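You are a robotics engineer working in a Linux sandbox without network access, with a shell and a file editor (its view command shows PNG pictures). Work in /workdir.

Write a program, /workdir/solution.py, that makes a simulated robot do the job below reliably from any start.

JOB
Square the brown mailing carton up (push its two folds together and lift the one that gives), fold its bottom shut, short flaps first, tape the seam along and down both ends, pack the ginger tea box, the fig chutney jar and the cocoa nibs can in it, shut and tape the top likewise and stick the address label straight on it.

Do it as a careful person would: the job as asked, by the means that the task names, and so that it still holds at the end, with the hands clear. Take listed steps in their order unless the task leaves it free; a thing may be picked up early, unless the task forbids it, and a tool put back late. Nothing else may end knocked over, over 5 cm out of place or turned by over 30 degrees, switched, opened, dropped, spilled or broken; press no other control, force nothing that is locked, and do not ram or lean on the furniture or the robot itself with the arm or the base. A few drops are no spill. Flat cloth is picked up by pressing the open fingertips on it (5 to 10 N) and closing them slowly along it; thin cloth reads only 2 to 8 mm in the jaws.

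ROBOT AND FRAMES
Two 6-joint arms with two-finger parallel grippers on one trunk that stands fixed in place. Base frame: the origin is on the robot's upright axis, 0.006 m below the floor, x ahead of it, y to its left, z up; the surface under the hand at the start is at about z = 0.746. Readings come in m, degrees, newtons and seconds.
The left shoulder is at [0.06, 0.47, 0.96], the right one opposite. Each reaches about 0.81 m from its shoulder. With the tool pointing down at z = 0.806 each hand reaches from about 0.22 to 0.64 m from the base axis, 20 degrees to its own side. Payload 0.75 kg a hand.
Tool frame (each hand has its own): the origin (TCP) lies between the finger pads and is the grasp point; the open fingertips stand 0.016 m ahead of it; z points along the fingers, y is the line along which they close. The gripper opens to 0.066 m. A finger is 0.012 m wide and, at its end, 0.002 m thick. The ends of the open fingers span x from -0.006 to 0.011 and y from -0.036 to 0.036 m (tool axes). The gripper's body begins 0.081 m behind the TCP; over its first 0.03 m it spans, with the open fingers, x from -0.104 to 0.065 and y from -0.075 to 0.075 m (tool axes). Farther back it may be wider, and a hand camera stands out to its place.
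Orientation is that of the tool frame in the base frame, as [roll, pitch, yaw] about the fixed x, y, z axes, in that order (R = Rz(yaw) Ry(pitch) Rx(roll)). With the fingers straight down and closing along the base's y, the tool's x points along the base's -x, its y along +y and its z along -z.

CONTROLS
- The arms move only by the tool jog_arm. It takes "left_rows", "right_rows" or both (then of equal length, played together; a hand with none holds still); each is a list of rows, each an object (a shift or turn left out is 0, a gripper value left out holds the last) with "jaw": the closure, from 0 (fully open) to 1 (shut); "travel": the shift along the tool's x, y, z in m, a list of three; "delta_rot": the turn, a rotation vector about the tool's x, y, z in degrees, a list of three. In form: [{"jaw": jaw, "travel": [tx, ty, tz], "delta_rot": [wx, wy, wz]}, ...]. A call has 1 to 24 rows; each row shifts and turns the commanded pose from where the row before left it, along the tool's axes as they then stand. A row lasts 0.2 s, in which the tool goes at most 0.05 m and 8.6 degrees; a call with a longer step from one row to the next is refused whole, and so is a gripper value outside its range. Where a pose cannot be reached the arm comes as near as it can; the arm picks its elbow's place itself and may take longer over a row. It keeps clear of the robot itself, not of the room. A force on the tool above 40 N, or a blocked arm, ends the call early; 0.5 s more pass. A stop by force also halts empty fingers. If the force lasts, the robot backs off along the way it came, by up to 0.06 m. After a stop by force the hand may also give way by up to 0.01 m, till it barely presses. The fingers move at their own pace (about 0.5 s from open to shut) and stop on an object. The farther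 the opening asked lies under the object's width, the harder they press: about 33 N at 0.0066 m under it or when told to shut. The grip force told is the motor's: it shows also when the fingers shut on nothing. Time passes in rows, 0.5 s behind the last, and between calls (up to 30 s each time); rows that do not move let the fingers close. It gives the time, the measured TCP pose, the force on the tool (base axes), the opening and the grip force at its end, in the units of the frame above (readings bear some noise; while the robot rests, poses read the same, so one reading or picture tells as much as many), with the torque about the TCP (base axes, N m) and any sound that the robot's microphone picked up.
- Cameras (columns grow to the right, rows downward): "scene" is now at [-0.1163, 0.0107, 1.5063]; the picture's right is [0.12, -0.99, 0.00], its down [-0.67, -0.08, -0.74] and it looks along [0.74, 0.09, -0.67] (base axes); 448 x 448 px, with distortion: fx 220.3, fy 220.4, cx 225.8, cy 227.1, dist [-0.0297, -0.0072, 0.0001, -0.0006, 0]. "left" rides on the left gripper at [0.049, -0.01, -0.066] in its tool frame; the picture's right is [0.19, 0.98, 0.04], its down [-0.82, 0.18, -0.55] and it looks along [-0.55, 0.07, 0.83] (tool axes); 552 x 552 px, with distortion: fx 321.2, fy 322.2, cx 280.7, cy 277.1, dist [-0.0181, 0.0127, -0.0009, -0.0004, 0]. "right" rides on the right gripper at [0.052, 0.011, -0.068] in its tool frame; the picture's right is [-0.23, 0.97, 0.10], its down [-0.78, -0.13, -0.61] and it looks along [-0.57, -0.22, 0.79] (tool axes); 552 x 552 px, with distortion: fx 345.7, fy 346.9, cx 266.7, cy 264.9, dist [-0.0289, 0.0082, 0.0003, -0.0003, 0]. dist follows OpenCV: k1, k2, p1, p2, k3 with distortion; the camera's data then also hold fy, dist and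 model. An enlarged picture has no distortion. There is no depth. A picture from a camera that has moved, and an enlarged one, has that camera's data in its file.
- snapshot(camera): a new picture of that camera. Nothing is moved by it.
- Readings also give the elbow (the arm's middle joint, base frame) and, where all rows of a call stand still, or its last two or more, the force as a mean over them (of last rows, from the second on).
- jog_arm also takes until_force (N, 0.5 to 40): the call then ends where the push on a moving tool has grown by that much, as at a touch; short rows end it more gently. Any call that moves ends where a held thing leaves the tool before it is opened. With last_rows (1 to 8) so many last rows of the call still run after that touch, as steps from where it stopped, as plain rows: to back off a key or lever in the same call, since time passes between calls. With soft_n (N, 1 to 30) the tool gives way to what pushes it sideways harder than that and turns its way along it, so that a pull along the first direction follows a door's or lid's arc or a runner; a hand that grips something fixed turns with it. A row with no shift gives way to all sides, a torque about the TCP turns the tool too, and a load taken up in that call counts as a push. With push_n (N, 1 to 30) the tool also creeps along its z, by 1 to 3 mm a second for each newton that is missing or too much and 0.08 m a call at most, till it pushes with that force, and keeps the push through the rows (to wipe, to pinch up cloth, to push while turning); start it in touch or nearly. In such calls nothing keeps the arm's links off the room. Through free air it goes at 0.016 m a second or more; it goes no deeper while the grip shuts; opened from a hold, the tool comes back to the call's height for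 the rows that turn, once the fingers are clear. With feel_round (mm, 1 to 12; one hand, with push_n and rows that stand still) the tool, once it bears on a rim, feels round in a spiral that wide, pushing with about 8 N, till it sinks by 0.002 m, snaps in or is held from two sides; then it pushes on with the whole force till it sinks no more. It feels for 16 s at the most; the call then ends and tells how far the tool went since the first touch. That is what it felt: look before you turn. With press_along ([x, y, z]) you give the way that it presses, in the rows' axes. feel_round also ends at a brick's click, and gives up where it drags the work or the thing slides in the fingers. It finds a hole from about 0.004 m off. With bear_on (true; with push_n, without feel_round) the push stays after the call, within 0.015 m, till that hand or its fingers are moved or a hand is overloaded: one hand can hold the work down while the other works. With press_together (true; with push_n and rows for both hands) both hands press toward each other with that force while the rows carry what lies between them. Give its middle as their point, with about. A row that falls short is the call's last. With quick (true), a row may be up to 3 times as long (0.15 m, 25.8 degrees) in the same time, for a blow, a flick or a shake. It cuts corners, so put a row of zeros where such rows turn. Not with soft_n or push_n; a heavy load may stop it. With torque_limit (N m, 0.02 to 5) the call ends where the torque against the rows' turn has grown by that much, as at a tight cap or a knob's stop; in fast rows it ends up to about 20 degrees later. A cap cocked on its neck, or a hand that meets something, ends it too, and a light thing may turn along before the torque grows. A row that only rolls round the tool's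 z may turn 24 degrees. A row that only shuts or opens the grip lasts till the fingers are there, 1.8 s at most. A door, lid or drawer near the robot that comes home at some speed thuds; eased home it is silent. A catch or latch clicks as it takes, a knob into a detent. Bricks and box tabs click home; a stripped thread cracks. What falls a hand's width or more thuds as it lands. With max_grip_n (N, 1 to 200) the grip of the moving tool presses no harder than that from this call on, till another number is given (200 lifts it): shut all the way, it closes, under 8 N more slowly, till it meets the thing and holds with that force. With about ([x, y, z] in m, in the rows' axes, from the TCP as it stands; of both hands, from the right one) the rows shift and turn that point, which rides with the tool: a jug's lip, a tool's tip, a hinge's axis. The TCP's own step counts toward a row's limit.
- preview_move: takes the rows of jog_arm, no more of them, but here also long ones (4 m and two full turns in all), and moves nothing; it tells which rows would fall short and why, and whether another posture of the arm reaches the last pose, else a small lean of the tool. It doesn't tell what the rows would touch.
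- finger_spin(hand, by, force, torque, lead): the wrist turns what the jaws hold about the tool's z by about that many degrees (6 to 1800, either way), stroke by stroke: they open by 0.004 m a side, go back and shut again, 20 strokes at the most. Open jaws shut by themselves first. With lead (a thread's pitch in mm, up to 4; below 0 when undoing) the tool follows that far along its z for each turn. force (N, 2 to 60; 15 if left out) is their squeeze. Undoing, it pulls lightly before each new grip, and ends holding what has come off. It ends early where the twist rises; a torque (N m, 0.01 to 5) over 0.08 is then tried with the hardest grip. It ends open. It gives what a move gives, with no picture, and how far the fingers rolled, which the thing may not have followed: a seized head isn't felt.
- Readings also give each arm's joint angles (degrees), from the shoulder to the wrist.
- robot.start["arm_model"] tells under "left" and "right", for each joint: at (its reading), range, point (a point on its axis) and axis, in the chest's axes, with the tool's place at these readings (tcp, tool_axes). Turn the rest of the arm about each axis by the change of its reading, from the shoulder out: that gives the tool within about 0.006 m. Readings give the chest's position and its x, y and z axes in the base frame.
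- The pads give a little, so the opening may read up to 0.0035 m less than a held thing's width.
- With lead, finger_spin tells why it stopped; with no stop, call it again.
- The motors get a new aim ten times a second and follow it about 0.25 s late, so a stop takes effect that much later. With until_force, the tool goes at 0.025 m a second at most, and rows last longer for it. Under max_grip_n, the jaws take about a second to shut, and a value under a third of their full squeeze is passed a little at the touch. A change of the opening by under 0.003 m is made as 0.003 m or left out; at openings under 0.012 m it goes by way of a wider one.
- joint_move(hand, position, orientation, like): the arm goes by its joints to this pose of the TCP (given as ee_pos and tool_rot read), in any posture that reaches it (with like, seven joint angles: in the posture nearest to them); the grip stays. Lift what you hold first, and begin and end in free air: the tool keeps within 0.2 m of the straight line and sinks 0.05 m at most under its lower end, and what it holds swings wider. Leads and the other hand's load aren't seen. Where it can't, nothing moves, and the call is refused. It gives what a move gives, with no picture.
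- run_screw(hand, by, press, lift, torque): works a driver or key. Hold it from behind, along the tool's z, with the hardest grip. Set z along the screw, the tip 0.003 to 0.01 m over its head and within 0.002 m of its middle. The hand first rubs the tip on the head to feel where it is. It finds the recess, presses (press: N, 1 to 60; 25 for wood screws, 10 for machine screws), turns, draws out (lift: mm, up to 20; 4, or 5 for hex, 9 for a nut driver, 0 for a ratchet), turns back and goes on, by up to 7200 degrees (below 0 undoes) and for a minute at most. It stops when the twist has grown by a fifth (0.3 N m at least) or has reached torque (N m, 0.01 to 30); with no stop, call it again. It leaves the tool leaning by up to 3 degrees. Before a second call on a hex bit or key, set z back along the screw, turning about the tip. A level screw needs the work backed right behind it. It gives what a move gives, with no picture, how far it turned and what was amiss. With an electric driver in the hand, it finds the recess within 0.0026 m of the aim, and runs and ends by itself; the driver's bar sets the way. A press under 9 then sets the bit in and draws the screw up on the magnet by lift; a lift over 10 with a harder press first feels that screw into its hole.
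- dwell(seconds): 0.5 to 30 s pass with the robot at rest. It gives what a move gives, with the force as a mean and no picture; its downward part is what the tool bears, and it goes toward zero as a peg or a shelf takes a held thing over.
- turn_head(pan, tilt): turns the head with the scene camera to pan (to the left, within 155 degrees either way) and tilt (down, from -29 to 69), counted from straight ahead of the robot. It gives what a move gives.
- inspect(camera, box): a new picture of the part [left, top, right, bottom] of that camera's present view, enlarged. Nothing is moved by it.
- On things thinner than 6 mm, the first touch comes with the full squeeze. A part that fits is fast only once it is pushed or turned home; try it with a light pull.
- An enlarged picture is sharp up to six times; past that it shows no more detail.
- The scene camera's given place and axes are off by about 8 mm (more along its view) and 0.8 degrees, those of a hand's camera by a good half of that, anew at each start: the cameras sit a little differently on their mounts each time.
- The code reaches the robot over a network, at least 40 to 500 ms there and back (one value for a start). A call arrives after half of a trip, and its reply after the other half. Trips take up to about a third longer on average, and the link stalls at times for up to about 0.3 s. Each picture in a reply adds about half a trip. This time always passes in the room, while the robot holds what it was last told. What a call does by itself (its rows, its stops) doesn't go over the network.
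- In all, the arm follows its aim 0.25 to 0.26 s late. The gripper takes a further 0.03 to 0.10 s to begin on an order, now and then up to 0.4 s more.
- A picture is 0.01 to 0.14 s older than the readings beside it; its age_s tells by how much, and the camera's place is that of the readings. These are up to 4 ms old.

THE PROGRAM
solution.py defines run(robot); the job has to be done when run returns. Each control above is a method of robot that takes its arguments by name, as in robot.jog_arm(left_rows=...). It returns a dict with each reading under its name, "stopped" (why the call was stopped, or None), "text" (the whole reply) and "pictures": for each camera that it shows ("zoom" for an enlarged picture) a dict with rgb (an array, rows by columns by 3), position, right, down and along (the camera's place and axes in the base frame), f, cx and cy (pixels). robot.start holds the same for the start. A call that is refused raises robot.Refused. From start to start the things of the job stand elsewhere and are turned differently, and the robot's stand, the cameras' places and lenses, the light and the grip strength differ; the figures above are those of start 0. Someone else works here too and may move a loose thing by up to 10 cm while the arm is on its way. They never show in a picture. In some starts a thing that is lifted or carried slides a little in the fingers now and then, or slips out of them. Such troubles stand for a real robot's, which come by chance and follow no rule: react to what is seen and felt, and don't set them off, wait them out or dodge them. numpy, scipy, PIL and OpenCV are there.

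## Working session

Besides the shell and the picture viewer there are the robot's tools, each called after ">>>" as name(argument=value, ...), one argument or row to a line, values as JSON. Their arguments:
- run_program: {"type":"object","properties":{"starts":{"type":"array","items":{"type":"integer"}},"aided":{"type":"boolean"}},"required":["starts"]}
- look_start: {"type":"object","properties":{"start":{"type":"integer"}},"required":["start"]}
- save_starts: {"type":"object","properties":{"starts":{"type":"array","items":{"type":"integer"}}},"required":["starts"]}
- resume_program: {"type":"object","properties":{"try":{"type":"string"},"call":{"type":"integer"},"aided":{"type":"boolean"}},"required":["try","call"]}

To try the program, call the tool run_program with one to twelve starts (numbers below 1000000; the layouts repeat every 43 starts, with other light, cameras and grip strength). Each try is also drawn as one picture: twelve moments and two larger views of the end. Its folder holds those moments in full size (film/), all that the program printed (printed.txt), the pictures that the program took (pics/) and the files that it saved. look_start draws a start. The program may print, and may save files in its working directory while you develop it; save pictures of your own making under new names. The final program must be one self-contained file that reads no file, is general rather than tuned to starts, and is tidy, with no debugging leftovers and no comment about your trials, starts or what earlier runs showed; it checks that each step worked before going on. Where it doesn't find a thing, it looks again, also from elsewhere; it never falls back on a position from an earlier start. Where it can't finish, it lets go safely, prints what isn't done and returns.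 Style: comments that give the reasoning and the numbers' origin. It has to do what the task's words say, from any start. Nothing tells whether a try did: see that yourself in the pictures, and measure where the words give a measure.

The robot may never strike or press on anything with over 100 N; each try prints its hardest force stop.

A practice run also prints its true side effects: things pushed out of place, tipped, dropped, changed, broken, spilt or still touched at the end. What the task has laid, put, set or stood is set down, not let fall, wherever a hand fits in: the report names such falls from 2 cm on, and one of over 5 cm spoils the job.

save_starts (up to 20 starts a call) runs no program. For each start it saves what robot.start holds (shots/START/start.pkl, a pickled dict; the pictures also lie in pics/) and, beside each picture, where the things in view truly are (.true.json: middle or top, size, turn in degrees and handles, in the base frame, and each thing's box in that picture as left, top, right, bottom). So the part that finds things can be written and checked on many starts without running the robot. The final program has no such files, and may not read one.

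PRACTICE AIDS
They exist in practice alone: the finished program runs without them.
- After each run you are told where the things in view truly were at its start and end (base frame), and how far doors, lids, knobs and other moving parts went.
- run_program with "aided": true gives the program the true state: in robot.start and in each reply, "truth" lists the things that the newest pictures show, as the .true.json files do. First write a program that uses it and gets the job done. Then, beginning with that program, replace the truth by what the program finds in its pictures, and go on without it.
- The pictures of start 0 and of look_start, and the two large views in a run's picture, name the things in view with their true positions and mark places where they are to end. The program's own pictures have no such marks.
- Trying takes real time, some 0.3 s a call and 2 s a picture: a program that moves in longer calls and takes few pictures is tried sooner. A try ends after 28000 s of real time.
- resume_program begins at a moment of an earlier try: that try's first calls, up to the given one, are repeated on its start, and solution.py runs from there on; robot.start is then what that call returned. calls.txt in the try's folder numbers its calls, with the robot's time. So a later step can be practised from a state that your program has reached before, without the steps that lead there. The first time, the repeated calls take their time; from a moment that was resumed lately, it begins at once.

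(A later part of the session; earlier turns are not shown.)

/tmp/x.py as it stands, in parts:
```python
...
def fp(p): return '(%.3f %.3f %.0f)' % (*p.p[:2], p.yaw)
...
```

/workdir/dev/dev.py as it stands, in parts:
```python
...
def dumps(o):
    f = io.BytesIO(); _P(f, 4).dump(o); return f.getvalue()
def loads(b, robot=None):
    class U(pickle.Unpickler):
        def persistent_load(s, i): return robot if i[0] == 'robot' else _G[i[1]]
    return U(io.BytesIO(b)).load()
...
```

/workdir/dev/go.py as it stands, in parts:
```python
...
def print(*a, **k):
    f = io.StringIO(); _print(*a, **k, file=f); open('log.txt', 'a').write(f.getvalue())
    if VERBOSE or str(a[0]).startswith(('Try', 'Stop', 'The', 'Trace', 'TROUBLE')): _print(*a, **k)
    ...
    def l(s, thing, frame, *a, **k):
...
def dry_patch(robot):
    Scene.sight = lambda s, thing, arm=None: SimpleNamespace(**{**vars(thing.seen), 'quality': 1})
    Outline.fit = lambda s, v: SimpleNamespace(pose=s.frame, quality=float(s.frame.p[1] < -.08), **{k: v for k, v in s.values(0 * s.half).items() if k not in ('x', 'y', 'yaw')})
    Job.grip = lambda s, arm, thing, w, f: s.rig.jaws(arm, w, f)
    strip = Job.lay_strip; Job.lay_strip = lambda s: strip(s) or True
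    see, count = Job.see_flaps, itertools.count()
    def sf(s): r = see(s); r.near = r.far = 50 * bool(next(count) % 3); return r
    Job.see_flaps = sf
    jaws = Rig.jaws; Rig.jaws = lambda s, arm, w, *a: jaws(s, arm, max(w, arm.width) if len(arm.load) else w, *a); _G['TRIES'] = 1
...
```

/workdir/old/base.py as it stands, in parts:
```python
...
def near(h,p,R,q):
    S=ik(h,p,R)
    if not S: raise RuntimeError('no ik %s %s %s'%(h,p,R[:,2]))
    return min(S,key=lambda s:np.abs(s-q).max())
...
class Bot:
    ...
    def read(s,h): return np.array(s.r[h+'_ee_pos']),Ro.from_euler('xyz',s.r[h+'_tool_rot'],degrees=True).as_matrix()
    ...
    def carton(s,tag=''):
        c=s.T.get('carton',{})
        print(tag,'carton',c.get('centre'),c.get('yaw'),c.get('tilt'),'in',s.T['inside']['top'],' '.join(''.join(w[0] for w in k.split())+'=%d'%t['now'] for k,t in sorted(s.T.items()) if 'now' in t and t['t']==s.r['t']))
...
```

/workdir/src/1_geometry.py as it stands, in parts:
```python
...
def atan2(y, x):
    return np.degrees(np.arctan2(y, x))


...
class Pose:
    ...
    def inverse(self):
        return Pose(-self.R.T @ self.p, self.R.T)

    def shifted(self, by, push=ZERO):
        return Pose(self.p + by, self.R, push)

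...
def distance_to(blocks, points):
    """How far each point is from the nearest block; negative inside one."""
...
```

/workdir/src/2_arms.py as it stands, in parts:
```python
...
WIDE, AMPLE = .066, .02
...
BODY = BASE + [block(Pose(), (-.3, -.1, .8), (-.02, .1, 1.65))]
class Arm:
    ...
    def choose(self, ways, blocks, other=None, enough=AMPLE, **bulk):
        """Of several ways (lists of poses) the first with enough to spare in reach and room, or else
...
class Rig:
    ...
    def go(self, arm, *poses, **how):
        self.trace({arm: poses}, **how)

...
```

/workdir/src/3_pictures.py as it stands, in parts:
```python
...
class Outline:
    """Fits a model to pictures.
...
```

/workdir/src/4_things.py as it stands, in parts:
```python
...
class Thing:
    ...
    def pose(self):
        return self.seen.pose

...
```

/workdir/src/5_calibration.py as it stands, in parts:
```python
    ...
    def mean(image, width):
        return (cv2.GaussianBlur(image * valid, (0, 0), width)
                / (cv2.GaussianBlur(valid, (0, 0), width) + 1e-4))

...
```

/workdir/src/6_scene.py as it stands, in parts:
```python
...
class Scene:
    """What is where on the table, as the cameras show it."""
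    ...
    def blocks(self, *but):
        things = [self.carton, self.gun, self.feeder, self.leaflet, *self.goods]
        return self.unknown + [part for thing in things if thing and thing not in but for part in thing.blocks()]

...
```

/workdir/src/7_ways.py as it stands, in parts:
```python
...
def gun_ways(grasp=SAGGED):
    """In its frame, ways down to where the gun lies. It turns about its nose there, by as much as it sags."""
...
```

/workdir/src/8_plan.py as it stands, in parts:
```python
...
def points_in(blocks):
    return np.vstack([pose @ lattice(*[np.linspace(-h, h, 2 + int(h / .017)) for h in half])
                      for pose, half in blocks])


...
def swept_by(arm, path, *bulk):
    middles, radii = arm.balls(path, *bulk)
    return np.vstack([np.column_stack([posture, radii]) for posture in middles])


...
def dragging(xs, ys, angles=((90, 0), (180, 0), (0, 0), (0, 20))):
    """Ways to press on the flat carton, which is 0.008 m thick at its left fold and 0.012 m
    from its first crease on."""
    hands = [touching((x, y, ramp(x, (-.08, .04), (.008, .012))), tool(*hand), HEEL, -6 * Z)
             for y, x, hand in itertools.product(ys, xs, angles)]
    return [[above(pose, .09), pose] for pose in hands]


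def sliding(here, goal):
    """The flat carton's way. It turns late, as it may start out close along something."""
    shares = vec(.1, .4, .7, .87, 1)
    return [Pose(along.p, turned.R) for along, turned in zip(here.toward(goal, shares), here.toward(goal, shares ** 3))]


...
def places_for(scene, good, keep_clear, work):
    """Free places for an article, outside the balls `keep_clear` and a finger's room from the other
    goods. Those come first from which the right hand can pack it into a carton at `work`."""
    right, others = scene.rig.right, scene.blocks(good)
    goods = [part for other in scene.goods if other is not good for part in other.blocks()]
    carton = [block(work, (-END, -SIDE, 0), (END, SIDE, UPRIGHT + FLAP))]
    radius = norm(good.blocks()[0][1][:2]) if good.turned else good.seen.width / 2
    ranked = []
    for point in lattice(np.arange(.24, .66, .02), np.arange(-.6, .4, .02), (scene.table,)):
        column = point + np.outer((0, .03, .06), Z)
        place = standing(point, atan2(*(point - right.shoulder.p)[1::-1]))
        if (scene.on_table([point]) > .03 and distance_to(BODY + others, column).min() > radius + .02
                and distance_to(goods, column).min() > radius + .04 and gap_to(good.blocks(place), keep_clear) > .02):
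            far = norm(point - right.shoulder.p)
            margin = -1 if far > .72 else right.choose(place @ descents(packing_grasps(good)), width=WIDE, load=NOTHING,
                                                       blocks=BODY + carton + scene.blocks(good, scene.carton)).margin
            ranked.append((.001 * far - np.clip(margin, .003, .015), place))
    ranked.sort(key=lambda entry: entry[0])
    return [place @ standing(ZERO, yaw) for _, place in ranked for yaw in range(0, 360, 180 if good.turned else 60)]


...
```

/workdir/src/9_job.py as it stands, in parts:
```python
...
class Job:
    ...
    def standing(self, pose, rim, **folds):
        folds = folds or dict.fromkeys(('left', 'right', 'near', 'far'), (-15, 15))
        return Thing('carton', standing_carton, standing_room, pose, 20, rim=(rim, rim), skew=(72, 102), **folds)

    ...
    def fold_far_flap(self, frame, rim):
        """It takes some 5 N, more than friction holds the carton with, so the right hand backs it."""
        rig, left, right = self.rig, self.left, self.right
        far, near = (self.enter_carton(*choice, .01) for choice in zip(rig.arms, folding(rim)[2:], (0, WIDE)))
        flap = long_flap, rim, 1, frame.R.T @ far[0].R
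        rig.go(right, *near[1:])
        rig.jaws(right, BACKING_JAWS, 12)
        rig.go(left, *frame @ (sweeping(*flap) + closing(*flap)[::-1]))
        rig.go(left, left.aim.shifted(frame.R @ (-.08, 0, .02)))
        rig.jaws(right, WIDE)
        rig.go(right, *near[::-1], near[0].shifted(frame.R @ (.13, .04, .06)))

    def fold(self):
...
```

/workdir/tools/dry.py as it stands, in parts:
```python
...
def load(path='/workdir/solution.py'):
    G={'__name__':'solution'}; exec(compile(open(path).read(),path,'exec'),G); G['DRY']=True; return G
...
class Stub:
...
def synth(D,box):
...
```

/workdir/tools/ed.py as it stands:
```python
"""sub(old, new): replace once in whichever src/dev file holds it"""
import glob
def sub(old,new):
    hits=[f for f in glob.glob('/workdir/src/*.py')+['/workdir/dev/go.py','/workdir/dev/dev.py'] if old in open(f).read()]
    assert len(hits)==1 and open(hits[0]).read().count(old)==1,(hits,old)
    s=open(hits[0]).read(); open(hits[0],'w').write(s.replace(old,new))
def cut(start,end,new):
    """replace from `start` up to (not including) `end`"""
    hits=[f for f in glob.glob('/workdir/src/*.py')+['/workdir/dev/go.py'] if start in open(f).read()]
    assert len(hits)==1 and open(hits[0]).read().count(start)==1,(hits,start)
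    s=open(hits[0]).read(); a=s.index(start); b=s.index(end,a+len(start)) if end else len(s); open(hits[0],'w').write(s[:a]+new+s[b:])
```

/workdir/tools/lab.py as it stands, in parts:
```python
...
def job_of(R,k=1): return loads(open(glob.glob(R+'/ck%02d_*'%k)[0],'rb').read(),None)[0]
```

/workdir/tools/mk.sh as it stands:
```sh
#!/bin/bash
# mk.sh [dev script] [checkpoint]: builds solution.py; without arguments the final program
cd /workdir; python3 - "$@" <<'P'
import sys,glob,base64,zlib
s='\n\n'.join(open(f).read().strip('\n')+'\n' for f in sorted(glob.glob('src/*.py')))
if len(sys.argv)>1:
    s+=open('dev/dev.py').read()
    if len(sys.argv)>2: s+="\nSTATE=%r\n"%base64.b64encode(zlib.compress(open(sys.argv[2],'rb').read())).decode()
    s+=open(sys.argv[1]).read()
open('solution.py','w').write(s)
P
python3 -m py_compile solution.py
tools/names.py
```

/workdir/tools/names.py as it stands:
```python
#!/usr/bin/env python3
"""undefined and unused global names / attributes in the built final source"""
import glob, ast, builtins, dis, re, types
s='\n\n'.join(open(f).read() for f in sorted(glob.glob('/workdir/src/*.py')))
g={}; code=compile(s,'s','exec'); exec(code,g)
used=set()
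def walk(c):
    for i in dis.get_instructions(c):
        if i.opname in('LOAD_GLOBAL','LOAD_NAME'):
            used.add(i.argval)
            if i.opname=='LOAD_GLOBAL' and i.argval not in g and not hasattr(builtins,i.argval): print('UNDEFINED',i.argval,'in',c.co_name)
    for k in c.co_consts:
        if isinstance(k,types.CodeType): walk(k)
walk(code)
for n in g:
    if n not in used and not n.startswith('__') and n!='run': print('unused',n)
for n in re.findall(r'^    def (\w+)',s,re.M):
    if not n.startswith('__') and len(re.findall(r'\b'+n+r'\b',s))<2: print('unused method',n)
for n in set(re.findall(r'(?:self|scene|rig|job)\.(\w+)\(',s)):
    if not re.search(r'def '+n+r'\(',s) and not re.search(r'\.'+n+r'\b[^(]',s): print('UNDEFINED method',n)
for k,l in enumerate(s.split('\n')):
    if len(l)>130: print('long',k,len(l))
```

```bash
cd /workdir && tools/mk.sh dev/go.py && cat > tools/synth.py <<'E'
#!/usr/bin/env python3
# synth.py first last: dry runs on layouts mixed from the known ones
exec(open('/workdir/tools/lab.py').read())
import os,io,contextlib
runs={}
for R in sorted(glob.glob('/workdir/runs/1[12]?_start*')):
    if glob.glob(R+'/ck01_*'): runs[int(R.split('start')[1])%43]=R
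J={k:job_of(R) for k,R in runs.items()}; K=sorted(J)
def things(s): return [s.carton,s.gun,s.feeder,s.leaflet,*s.goods]
def frame(s):
    """the table's frame: from the hull's longest edge and the leaflet"""
    P=np.array([t.pose.p[:2] for t in things(s)]); c=P.mean(0); M=(P-c).T@(REF-REF.mean(0)); a=atan2(M[1,0]-M[0,1],M[0,0]+M[1,1]); return standing((*c,s.table),a)
REF=np.mean([[t.pose.p[:2] for t in things(J[k].scene)] for k in K],0)
F={k:frame(J[k].scene) for k in K}
def make(seed):
    r=np.random.default_rng(seed)
    while True:
        a,b,c,d=r.choice(K,4); job=job_of(runs[a]); s=job.scene
        for i,k in ((0,c),(1,d),(2,b),(4,b),(5,b),(6,b)):
            src=things(J[k].scene)[i]; t=things(s)[i]; t.seen=copy.copy(src.seen); t.seen.pose=F[a]@F[k].inverse()@src.pose
        T=things(s)
        if all(distance_to(T[j].blocks(),points_in(T[i].blocks())).min()>.012 for i in (0,1,3) for j in range(7) if j!=i) and all(distance_to(BODY,points_in(t.blocks())).min()>0 for t in T[2:]) and T[0].pose.p[0]>.27: return job,(a,b,c,d)
if __name__=='__main__':
  for seed in (range(int(sys.argv[1]),int(sys.argv[2])) if sys.argv[1]!='-' else map(int,sys.argv[2:])):
    job,ks=make(seed); import zlib
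    os.makedirs('/tmp/syn/%d'%seed,exist_ok=True); os.chdir('/tmp/syn/%d'%seed); open('log.txt','w')
    G=dry.load(); G['STATE']=base64.b64encode(zlib.compress(dumps((job,68,loads(open(glob.glob(runs[ks[0]]+'/ck01_*')[0],'rb').read())[2],1)))); G['VERBOSE']=False
    def before(job,robot): G['TRIES']=5; job.feeder_home=None
    G['before']=before; Rb=dry.Stub(G,'16'); o=io.StringIO()
    with contextlib.redirect_stdout(o): G['run'](Rb)
    L=[l for l in o.getvalue().splitlines() if l.startswith(('TROUBLE','Stop','The end')) or 'Error' in l]
    print(seed,*ks,'%ds'%Rb.t,len(L)-1,L[0][8:110] if len(L)>1 else '',L[-1][:110] if L[-1]!='The end' else 'ok',flush=True)
E
chmod +x tools/synth.py; export OMP_NUM_THREADS=1; (timeout 560 tools/synth.py 0 20 > /tmp/s1.txt 2>&1 & timeout 560 tools/synth.py 20 40 > /tmp/s2.txt 2>&1; wait); cat /tmp/s1.txt /tmp/s2.txt | grep -v " 0  ok"; cat /tmp/s1.txt /tmp/s2.txt | wc -l
```

```text
0 5 24 19 27 0s 2 eError: 'NoneType' object has no attribute 'jog_arm' AttributeError: 'NoneType' object has no attribute 'n'
1 8 24 7 12 0s 2 eError: 'NoneType' object has no attribute 'jog_arm' AttributeError: 'NoneType' object has no attribute 'n'
2 12 24 13 2 0s 2 eError: 'NoneType' object has no attribute 'jog_arm' AttributeError: 'NoneType' object has no attribute 'n'
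3 24 2 5 7 0s 2 eError: 'NoneType' object has no attribute 'jog_arm' AttributeError: 'NoneType' object has no attribute 'n'
4 20 26 6 16 0s 2 eError: 'NoneType' object has no attribute 'jog_arm' AttributeError: 'NoneType' object has no attribute 'n'
5 20 24 0 24 0s 2 eError: 'NoneType' object has no attribute 'jog_arm' AttributeError: 'NoneType' object has no attribute 'n'
6 13 16 15 10 0s 2 eError: 'NoneType' object has no attribute 'jog_arm' AttributeError: 'NoneType' object has no attribute 'n'
7 28 18 20 26 0s 2 eError: 'NoneType' object has no attribute 'jog_arm' AttributeError: 'NoneType' object has no attribute 'n'
8 21 9 7 29 0s 2 eError: 'NoneType' object has no attribute 'jog_arm' AttributeError: 'NoneType' object has no attribute 'n'
9 12 26 28 8 0s 2 eError: 'NoneType' object has no attribute 'jog_arm' AttributeError: 'NoneType' object has no attribute 'n'
10 23 28 7 6 0s 2 eError: 'NoneType' object has no attribute 'jog_arm' AttributeError: 'NoneType' object has no attribute 'n'
11 14 4 12 27 0s 2 eError: 'NoneType' object has no attribute 'jog_arm' AttributeError: 'NoneType' object has no attribute 'n'
12 4 26 9 25 0s 2 eError: 'NoneType' object has no attribute 'jog_arm' AttributeError: 'NoneType' object has no attribute 'n'
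13 26 25 24 25 0s 2 eError: 'NoneType' object has no attribute 'jog_arm' AttributeError: 'NoneType' object has no attribute 'n'
14 4 24 19 10 0s 2 eError: 'NoneType' object has no attribute 'jog_arm' AttributeError: 'NoneType' object has no attribute 'n'
15 7 10 6 1 0s 2 eError: 'NoneType' object has no attribute 'jog_arm' AttributeError: 'NoneType' object has no attribute 'n'
16 23 2 15 10 0s 2 eError: 'NoneType' object has no attribute 'jog_arm' AttributeError: 'NoneType' object has no attribute 'n'
17 22 25 3 4 0s 2 eError: 'NoneType' object has no attribute 'jog_arm' AttributeError: 'NoneType' object has no attribute 'n'
18 28 29 20 16 0s 2 eError: 'NoneType' object has no attribute 'jog_arm' AttributeError: 'NoneType' object has no attribute 'n'
19 13 9 0 21 0s 2 eError: 'NoneType' object has no attribute 'jog_arm' AttributeError: 'NoneType' object has no attribute 'n'
20 26 8 7 13 0s 2 eError: 'NoneType' object has no attribute 'jog_arm' AttributeError: 'NoneType' object has no attribute 'n'
21 13 21 10 2 0s 2 eError: 'NoneType' object has no attribute 'jog_arm' AttributeError: 'NoneType' object has no attribute 'n'
22 23 10 19 5 0s 2 eError: 'NoneType' object has no attribute 'jog_arm' AttributeError: 'NoneType' object has no attribute 'n'
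23 3 19 19 25 0s 2 eError: 'NoneType' object has no attribute 'jog_arm' AttributeError: 'NoneType' object has no attribute 'n'
24 11 9 22 12 0s 2 eError: 'NoneType' object has no attribute 'jog_arm' AttributeError: 'NoneType' object has no attribute 'n'
25 7 29 16 23 0s 2 eError: 'NoneType' object has no attribute 'jog_arm' AttributeError: 'NoneType' object has no attribute 'n'
26 22 24 14 16 0s 2 eError: 'NoneType' object has no attribute 'jog_arm' AttributeError: 'NoneType' object has no attribute 'n'
27 0 20 6 9 0s 2 eError: 'NoneType' object has no attribute 'jog_arm' AttributeError: 'NoneType' object has no attribute 'n'
28 19 25 6 26 0s 2 eError: 'NoneType' object has no attribute 'jog_arm' AttributeError: 'NoneType' object has no attribute 'n'
29 28 1 17 15 0s 2 eError: 'NoneType' object has no attribute 'jog_arm' AttributeError: 'NoneType' object has no attribute 'n'
30 3 7 22 12 0s 2 eError: 'NoneType' object has no attribute 'jog_arm' AttributeError: 'NoneType' object has no attribute 'n'
31 16 27 14 2 0s 2 eError: 'NoneType' object has no attribute 'jog_arm' AttributeError: 'NoneType' object has no attribute 'n'
32 12 11 8 9 0s 2 eError: 'NoneType' object has no attribute 'jog_arm' AttributeError: 'NoneType' object has no attribute 'n'
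33 24 27 8 7 0s 2 eError: 'NoneType' object has no attribute 'jog_arm' AttributeError: 'NoneType' object has no attribute 'n'
34 2 14 7 23 0s 2 eError: 'NoneType' object has no attribute 'jog_arm' AttributeError: 'NoneType' object has no attribute 'n'
35 3 10 24 13 0s 2 eError: 'NoneType' object has no attribute 'jog_arm' AttributeError: 'NoneType' object has no attribute 'n'
36 13 26 28 12 0s 2 eError: 'NoneType' object has no attribute 'jog_arm' AttributeError: 'NoneType' object has no attribute 'n'
37 7 2 27 21 0s 2 eError: 'NoneType' object has no attribute 'jog_arm' AttributeError: 'NoneType' object has no attribute 'n'
38 7 14 9 7 0s 2 eError: 'NoneType' object has no attribute 'jog_arm' AttributeError: 'NoneType' object has no attribute 'n'
39 23 17 11 23 0s 2 eError: 'NoneType' object has no attribute 'jog_arm' AttributeError: 'NoneType' object has no attribute 'n'
40
```

```bash
cd /workdir && sed -i "s/job.feeder_home=None/job.feeder_home=None; job.rig.robot=robot/" tools/synth.py; cat > tools/syn.sh <<'E'
#!/bin/bash
# syn.sh first count
cd /workdir; export OMP_NUM_THREADS=1; h=$(($2/2)); tools/synth.py $1 $(($1+h)) > /tmp/s1.txt 2>&1 & tools/synth.py $(($1+h)) $(($1+$2)) > /tmp/s2.txt 2>&1; wait; cat /tmp/s1.txt /tmp/s2.txt | grep -v " 0  ok" | head -${3:-25}; cat /tmp/s1.txt /tmp/s2.txt | grep -c "ok$"
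E
chmod +x tools/syn.sh; tools/syn.sh 0 2 && tools/syn.sh 2 38
```

```text
2
2 12 24 13 2 962s 5 n=327 fold fold_far_flap trace: the right arm cannot reach along its way Stopped in 10 fold the top shut the right arm cannot reach along its way
14 4 24 19 10 892s 1 n=146 tape take_gun hover enter: the right hand has no room or no reach for its way ok
18 28 29 20 16 896s 1 n=143 tape take_gun hover enter: the right hand has no room or no reach for its way ok
20 26 8 7 13 1043s 5 n=399 label: the label has stayed on the feeder Stopped in 12 stick the label on the label has stayed on the feeder
28 19 25 6 26 930s 1 n=157 tape take_gun hover enter: the right hand has no room or no reach for its way ok
36
```

```bash
cd /workdir && grep "spot" /tmp/syn/2/log.txt | head -3; grep -B3 -m1 TROUBLE /tmp/syn/2/log.txt | cut -c1-150; for s in 14 18 28; do grep -B2 -A3 -m1 TROUBLE /tmp/syn/$s/log.txt | grep -v "^T"| cut -c1-130; done; sed -n '/^FOLDERS/,/^def gun_grasp/p' src/7_ways.py
```

```text
  spot (0.332 -0.232 -90) 0.013 ['gin', 'coc', 'fig'] 1s
  spot (0.305 -0.237 -84) -0.001 ['gin', 'coc', 'fig'] 6s
  spot (0.332 -0.232 -90) 0.013 ['gin', 'coc', 'fig'] 1s
  298 look jar(hand) q1.00 (0.580 -0.220 26) moved [0 0] width=0.052 height=0.066 err [ 170 -339] -0 [0.052, 0.052, 0.066]
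== 10 fold the top shut n=307 t=661
  319 enter right 0.007 #0 [ 68. -20. 139. 163. -42. -19.] ['<genexpr>', 'enter_carton']
TROUBLE n=327 fold fold_far_flap trace: the right arm cannot reach along its way
== 4 tape the bottom n=146 t=235
  146 enter right -0.008 #4 [-16.   0. 116.   0.  64.  22.] ['take_gun', 'hover']
  156 look jar(hand) q1.00 (0.280 -0.580 33) moved [0 0] width=0.052 height=0.066 err [-130 -699] -0 [0.052, 0.052, 0.066]
  163 enter right 0.011 #0 [ -1.  -5. 151. 120. -20. -88.] ['take_gun', 'hover']
== 4 tape the bottom n=143 t=224
  143 enter right -0.010 #4 [-24.  -5. 122.  -0.  63.  19.] ['take_gun', 'hover']
  154 look jar(hand) q1.00 (0.240 -0.600 -156) moved [0 0] width=0.052 height=0.066 err [-170 -719] -0 [0.052, 0.052, 0.066]
  170 gauge: roller moved [0 0 0] lean 36 | grip None true h[344 135  70] slope -9 side 38 roller [ 309   93 -107] wall [-98 123]
== 4 tape the bottom n=157 t=264
  157 enter right -0.008 #4 [ -5.  31.  70.  -0.  79. -61.] ['take_gun', 'hover']
  167 look jar(hand) q1.00 (0.580 -0.600 -14) moved [0 0] width=0.052 height=0.066 err [ 170 -719] 0 [0.052, 0.052, 0.066]
  183 gauge: roller moved [0 0 0] lean 36 | grip None true h[349 138  65] slope -9 side 38 roller [ 315  108 -113] wall [-94 138]
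FOLDERS = [tool(yaw, tilt, -90) for yaw, tilt in ((0, 48), (0, 57), (-15, 55), (0, 40))]
WEDGE, BACKING_JAWS = tool(90, 0), .048


def on_flap(crease, inward, angle, radii, off):
    """A point `off` outside a flap that is folded by `angle`, and the flap's outward normal."""
    normal = Z * sin(angle) - inward * cos(angle)
    return crease + (Z * cos(angle) + inward * sin(angle)) * ramp(angle, (0, 45, 90), radii) + normal * off, normal


def short_flap(rim, side, R, angle, gap=0):
    """One fingertip of the open left (-1) or right (1) hand on the short flap of its side."""
    y, radii = (.02, (.05, .046, .04)) if side < 0 else (.038, (.06, .062, .066))
    point, normal = on_flap((side * END, y, rim), -side * X, angle, radii, CARD + gap)
    return touching(point, R, TIP - Y * WIDE / 2, -normal * (0 if gap else 1.8))


def wedging(rim, depth, push=ZERO):
    """The open right hand with one fingertip at the edge of each folded short flap."""
    return touching((0, .038, rim - depth), WEDGE, push=push)


def long_flap(rim, side, R, angle, gap=0):
    """The shut left fingertips on the near (-1) or the far (1) long flap. They rub it towards its
    crease, which bears the carton down on the table instead of pushing it away."""
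    point, normal = on_flap((-.055, side * SIDE, rim + CARD), -side * Y, angle,
                            (.068, .053, .048), CARD + gap + ramp(angle, (0, 25), (.006, 0)))
    corner = min(normal @ R @ vec(x, y, 0) for x in (-.006, .006) for y in (-.002, .002))
    return touching(point - normal * corner, R, push=-normal * (0 if gap else 4))


def backing(rim, angle, gap=0):
    """One right fingertip on the near flap. The other ends up 0.02 m lower, before the near wall,
    and backs that wall once the jaws have closed to BACKING_JAWS."""
    point, normal = on_flap((-.025, -SIDE, rim + CARD), Y, angle, [.052] * 3, CARD + .002 + gap)
    return touching(point, turn('x', 20) @ tool(0, -12), TOE + Y * WIDE / 2, -normal * (0 if gap else 4))


def sweeping(flap, *which, start=-3, count=19):
    """From above, down behind a flap that stands at the angle `start`, and over with it."""
    behind = flap(*which, start, .014)
    return [above(behind, .04), behind, *[flap(*which, angle) for angle in np.linspace(start, 90, count)]]


def closing(flap, *which):
    """The same for a long flap that has been folded, and has sprung back by about half."""
    return sweeping(flap, *which, start=35, count=7)


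def folding(rim):
    """In their main poses, the ways of the left hand and of the right one for the short flaps and
    the near one, and then of each for the far flap."""
    sweep = functools.partial(sweeping, count=3)
    return [[sweep(short_flap, rim, -1, R) + sweep(long_flap, rim, -1, R) for R in FOLDERS],
            [sweep(short_flap, rim, 1, WEDGE)],
            [sweep(long_flap, rim, 1, R) for R in FOLDERS], [closing(backing, rim)]]


def holding(point, R, part, start, force):
    """The way for a part of the left hand to come down on a point of the carton's top."""
    return [touching(point + off, R, part, -Z * push) for off, push in ((start, 0), (.012 * Z, 0), (ZERO, force))]


def straddling(rim):
    """An open fingertip on each long flap, leaning away from the tape gun."""
    return [holding(vec(-.06, 0, rim + 2 * CARD), tool(*hand), HEEL, Z * .09, 12)
            for hand in ((0, 60), (-15, 60), (0, 48), (-25, 55), (15, 60))]


def cornering(rim):
    """On the far edge, beside the tape gun's path, and with a finger's back, as its tip would pierce
    the card. The nearer it is to the middle, the less the carton swivels about it."""
    return [holding(vec(x, SIDE, rim + 2 * CARD), tool(-26, tilt, -70), KNUCKLE, (-.015, 0, .04), 13)
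            for tilt in (76, 72) for x in (-.055, -.065, -.075, -.085)]


def gun_grasp(lean):
```

```bash
cd /workdir && python3 - <<'E'
exec(open('tools/ed.py').read())
sub('''        rig.go(right, *near[::-1], near[0].shifted(frame.R @ (.13, .04, .06)))
''','''        rig.go(right, *near[::-1])
        with contextlib.suppress(Trouble):      # this only frees the view
            rig.go(right, near[0].shifted(frame.R @ (.13, .04, .06)))
''')
sub('''    """Free places for an article, outside the balls `keep_clear` and a finger's room from the other
    goods. Those come first from which the right hand can pack it into a carton at `work`."""
    right, others = scene.rig.right, scene.blocks(good)
''','''    """Free places for an article: outside the balls `keep_clear` and the way to the tape gun, and a finger's
    room from the other goods. Those come first from which the right hand can pack it into a carton at `work`."""
    right, others = scene.rig.right, scene.blocks(good)
    fetch = right.choose(scene.gun.pose @ gun_ways(), BODY, enough=.01, width=WIDE)
    keep_clear = np.vstack([keep_clear, swept_by(right, fetch.path, WIDE)])
''')
sub("""    Scene.sight = lambda s, thing, arm=None: SimpleNamespace(**{**vars(thing.seen), 'quality': 1})
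    Outline.fit = lambda s, v: SimpleNamespace(pose=s.frame, quality=float(s.frame.p[1] < -.08), ""","""    rng = np.random.default_rng(1)
    def sight(s, thing, arm=None):
        r = SimpleNamespace(**{**vars(thing.seen), 'quality': 1})
        if thing.name == 'carton' and not hasattr(thing.seen, 'quality'): r.pose = r.pose @ standing(rng.normal((0, -.002, 0), (.002, .003, 0)), rng.normal(0, 1.7))
        return r
    Scene.sight = sight
    Outline.fit = lambda s, v: SimpleNamespace(pose=s.frame, quality=float(s.model is not feeder), """)
E
tools/mk.sh dev/go.py; tools/syn.sh 0 160
```

```text
Still running in the background as job /tmp/bash_jobs.1000/d3bdcb5a65c3 (pid 28470).
```

```bash
cat /tmp/bash_jobs.1000/d3bdcb5a65c3/stdout | cut -c1-220
```

```text
55 6 6 23 6 310s 5 n=140 square_up make_room drag enter_carton enter: the right hand has no room or no reach for its way Stopped in 1 square the carton up the left arm cannot reach along its way
74 26 20 23 20 273s 5 n=123 square_up make_room drag enter_carton enter: the right hand has no room or no reach for its way Stopped in 1 square the carton up the right arm cannot reach along its way
146 29 12 14 10 311s 5 n=155 tape take_gun hover enter: the right hand has no room or no reach for its way Stopped in 4 tape the bottom the right hand has no room or no reach for its way
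157
```

```bash
cd /workdir && for s in 55 74 146; do grep "spot\|enter\|^TROUBLE" /tmp/syn/$s/log.txt | cut -c1-130 | head -9; echo; done; cat > /tmp/a.py <<'E'
__name__='x'
exec(open('/workdir/tools/synth.py').read())
for s in (55,74,146):
    sc=make(s)[0].scene; print(s,[(t.name[:4],fp(t.pose)) for t in things(sc)[:4]])
print(sorted(round(J[k].scene.carton.pose.yaw) for k in K))
print(sorted(round(F[k].yaw) for k in K))
print(sorted(round((F[k].inverse()@J[k].scene.carton.pose).yaw) for k in K))
print(sorted(round(J[k].scene.gun.pose.yaw) for k in K))
E
python3 /tmp/a.py
```

```text
  spot (0.326 -0.235 -90) 0.013 ['gin', 'fig'] 1s
  spot (0.305 -0.237 -84) 0.001 ['gin', 'fig'] 6s
  spot (0.326 -0.235 -90) 0.013 ['gin', 'fig'] 1s
  spot (0.329 -0.237 -90) 0.013 [] 0s
  spot (0.323 -0.241 -90) 0.013 [] 0s
  spot (0.327 -0.245 -90) 0.012 [] 0s
  spot (0.321 -0.234 -90) 0.013 [] 0s
  spot (0.325 -0.238 -90) 0.013 [] 0s
  138 enter left 0.003 #2 [-56.  57.  49. -51.  61.  85.] ['drag', 'enter_carton']

  spot (0.354 -0.216 -90) 0.013 ['gin', 'coc', 'fig'] 1s
  spot (0.350 -0.222 -76) 0.008 ['gin', 'coc', 'fig'] 6s
  spot (0.354 -0.216 -90) 0.013 ['gin', 'coc', 'fig'] 1s
  spot (0.346 -0.221 -90) 0.013 [] 0s
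  spot (0.323 -0.216 -90) 0.013 [] 0s
  spot (0.322 -0.181 -90) 0.013 [] 0s
  121 enter left 0.007 #1 [-60.  56.  46. -33.  62.  70.] ['drag', 'enter_carton']
  123 enter right -0.009 #23 [ 40.   2. 134.  -1.  64. 178.] ['drag', 'enter_carton']
TROUBLE n=123 square_up make_room drag enter_carton enter: the right hand has no room or no reach for its way

  spot (0.355 -0.197 -90) 0.013 ['fig'] 0s
  spot (0.350 -0.237 -76) -0.001 ['gin', 'fig'] 6s
  spot (0.355 -0.197 -90) 0.013 ['fig'] 0s
  spot (0.355 -0.197 -90) 0.013 [] 0s
  135 enter left 0.010 #0 [-61.  24.  84. -22.  27. -61.] ['<genexpr>', 'enter_carton']
  145 enter left 0.006 #1 [-54.  48.  38. -26.  42. -59.] ['<genexpr>', 'enter_carton']
  155 enter right -0.017 #4 [-39. -23. 139.   0.  63.   2.] ['take_gun', 'hover']
TROUBLE n=155 tape take_gun hover enter: the right hand has no room or no reach for its way
  161 enter right -0.017 #4 [-39. -23. 139.   0.  63.   2.] ['take_gun', 'hover']

55 [('cart', '(0.376 -0.280 -141)'), ('tape', '(0.275 -0.739 7)'), ('labe', '(0.523 -0.043 -88)'), ('leaf', '(0.552 -0.444 -10)')]
74 [('cart', '(0.424 -0.321 -137)'), ('tape', '(0.345 -0.776 -36)'), ('labe', '(0.578 -0.060 -113)'), ('leaf', '(0.637 -0.467 13)')]
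146 [('cart', '(0.335 -0.227 -94)'), ('tape', '(0.230 -0.585 -42)'), ('labe', '(0.543 -0.016 -96)'), ('leaf', '(0.517 -0.386 -4)')]
[-129, -117, -116, -112, -107, -104, -104, -104, -102, -101, -99, -99, -98, -98, -90, -89, -89, -89, -87, -85, -84, -83, -82, -82, -79, -78, -75, -73, -69, -65]
[-13, -13, -12, -12, -9, -8, -7, -6, -6, -5, -5, -5, -4, -4, -4, -1, 1, 1, 2, 3, 5, 5, 7, 10, 11, 13, 14, 14, 15, 16]
[-132, -115, -112, -108, -107, -104, -103, -103, -102, -102, -99, -96, -96, -96, -93, -93, -90, -87, -86, -84, -83, -83, -82, -81, -81, -81, -78, -77, -76, -59]
[-66, -65, -58, -49, -43, -35, -28, -26, -24, -23, -16, -15, -12, -12, -9, -9, -5, -4, 2, 7, 15, 20, 21, 34, 35, 37, 40, 50, 59, 87]
```

```bash
cd /workdir && cat > /tmp/a.py <<'E'
__name__='x'
exec(open('/workdir/tools/synth.py').read())
job=make(74)[0]; sc=job.scene
for p in ((.424,-.321),(.39,-.27),(.35,-.24),(.32,-.22),(.3,-.21)):
  here=standing((*p,sc.table),-137); goal=standing((.34,-.2,sc.table),-90)
  for g in [here]+sliding(here,goal)[2:]:
    print(p,[ '%.3f'%job.right.choose(here@[w+here.inverse()@g@w for w in dragging(xs,(0,.04,.1))],BODY,width=0).margin for xs in ((.17,.12),(.07,))],end=' ')
  print()
E
python3 /tmp/a.py
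```

```text
(0.424, -0.321) ['0.020', '0.020'] (0.424, -0.321) ['0.020', '0.020'] (0.424, -0.321) ['0.020', '0.020'] (0.424, -0.321) ['0.020', '0.020'] 
(0.39, -0.27) ['0.020', '0.020'] (0.39, -0.27) ['0.020', '0.020'] (0.39, -0.27) ['0.020', '0.020'] (0.39, -0.27) ['0.020', '0.020'] 
(0.35, -0.24) ['0.020', '0.020'] (0.35, -0.24) ['0.020', '0.020'] (0.35, -0.24) ['0.020', '0.020'] (0.35, -0.24) ['0.020', '0.020'] 
(0.32, -0.22) ['0.020', '0.020'] (0.32, -0.22) ['0.020', '0.020'] (0.32, -0.22) ['0.020', '0.020'] (0.32, -0.22) ['0.020', '0.020'] 
(0.3, -0.21) ['0.020', '0.020'] (0.3, -0.21) ['0.020', '0.020'] (0.3, -0.21) ['0.020', '0.020'] (0.3, -0.21) ['0.020', '0.020'] 
```

```bash
cd /workdir && ls && cat tools/mk.sh && tools/mk.sh && wc solution.py && cat /tmp/t.py
```

```text
__pycache__
dev
old
pics
runs
shots
solution.py
src
start0
study
tools
#!/bin/bash
# mk.sh [dev script] [checkpoint]: builds solution.py; without arguments the final program
cd /workdir; python3 - "$@" <<'P'
import sys,glob,base64,zlib
s='\n\n'.join(open(f).read().strip('\n')+'\n' for f in sorted(glob.glob('src/*.py')))
if len(sys.argv)>1:
    s+=open('dev/dev.py').read()
    if len(sys.argv)>2: s+="\nSTATE=%r\n"%base64.b64encode(zlib.compress(open(sys.argv[2],'rb').read())).decode()
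    s+=open(sys.argv[1]).read()
open('solution.py','w').write(s)
P
python3 -m py_compile solution.py
tools/names.py
  2391  15945 123944 solution.py
exec(open('/workdir/tools/lab.py').read())
import os; os.chdir('/tmp/dry')
G=dry.load()
for st in ('16','97'):
    R=dry.Stub(G,st); j=G['Job'](R); t=time.time(); j.scene.take_bearings(); print(j.scene.leaflet.seen.quality,j.scene.carton.seen.quality); j.scene.survey(); s=j.scene
    print(st,s.table,[(t.name[:4],t.pose.p.round(3),round(t.seen.quality,2)) for t in (s.leaflet,s.carton,s.gun,s.feeder,*s.goods)],time.time()-t)
```

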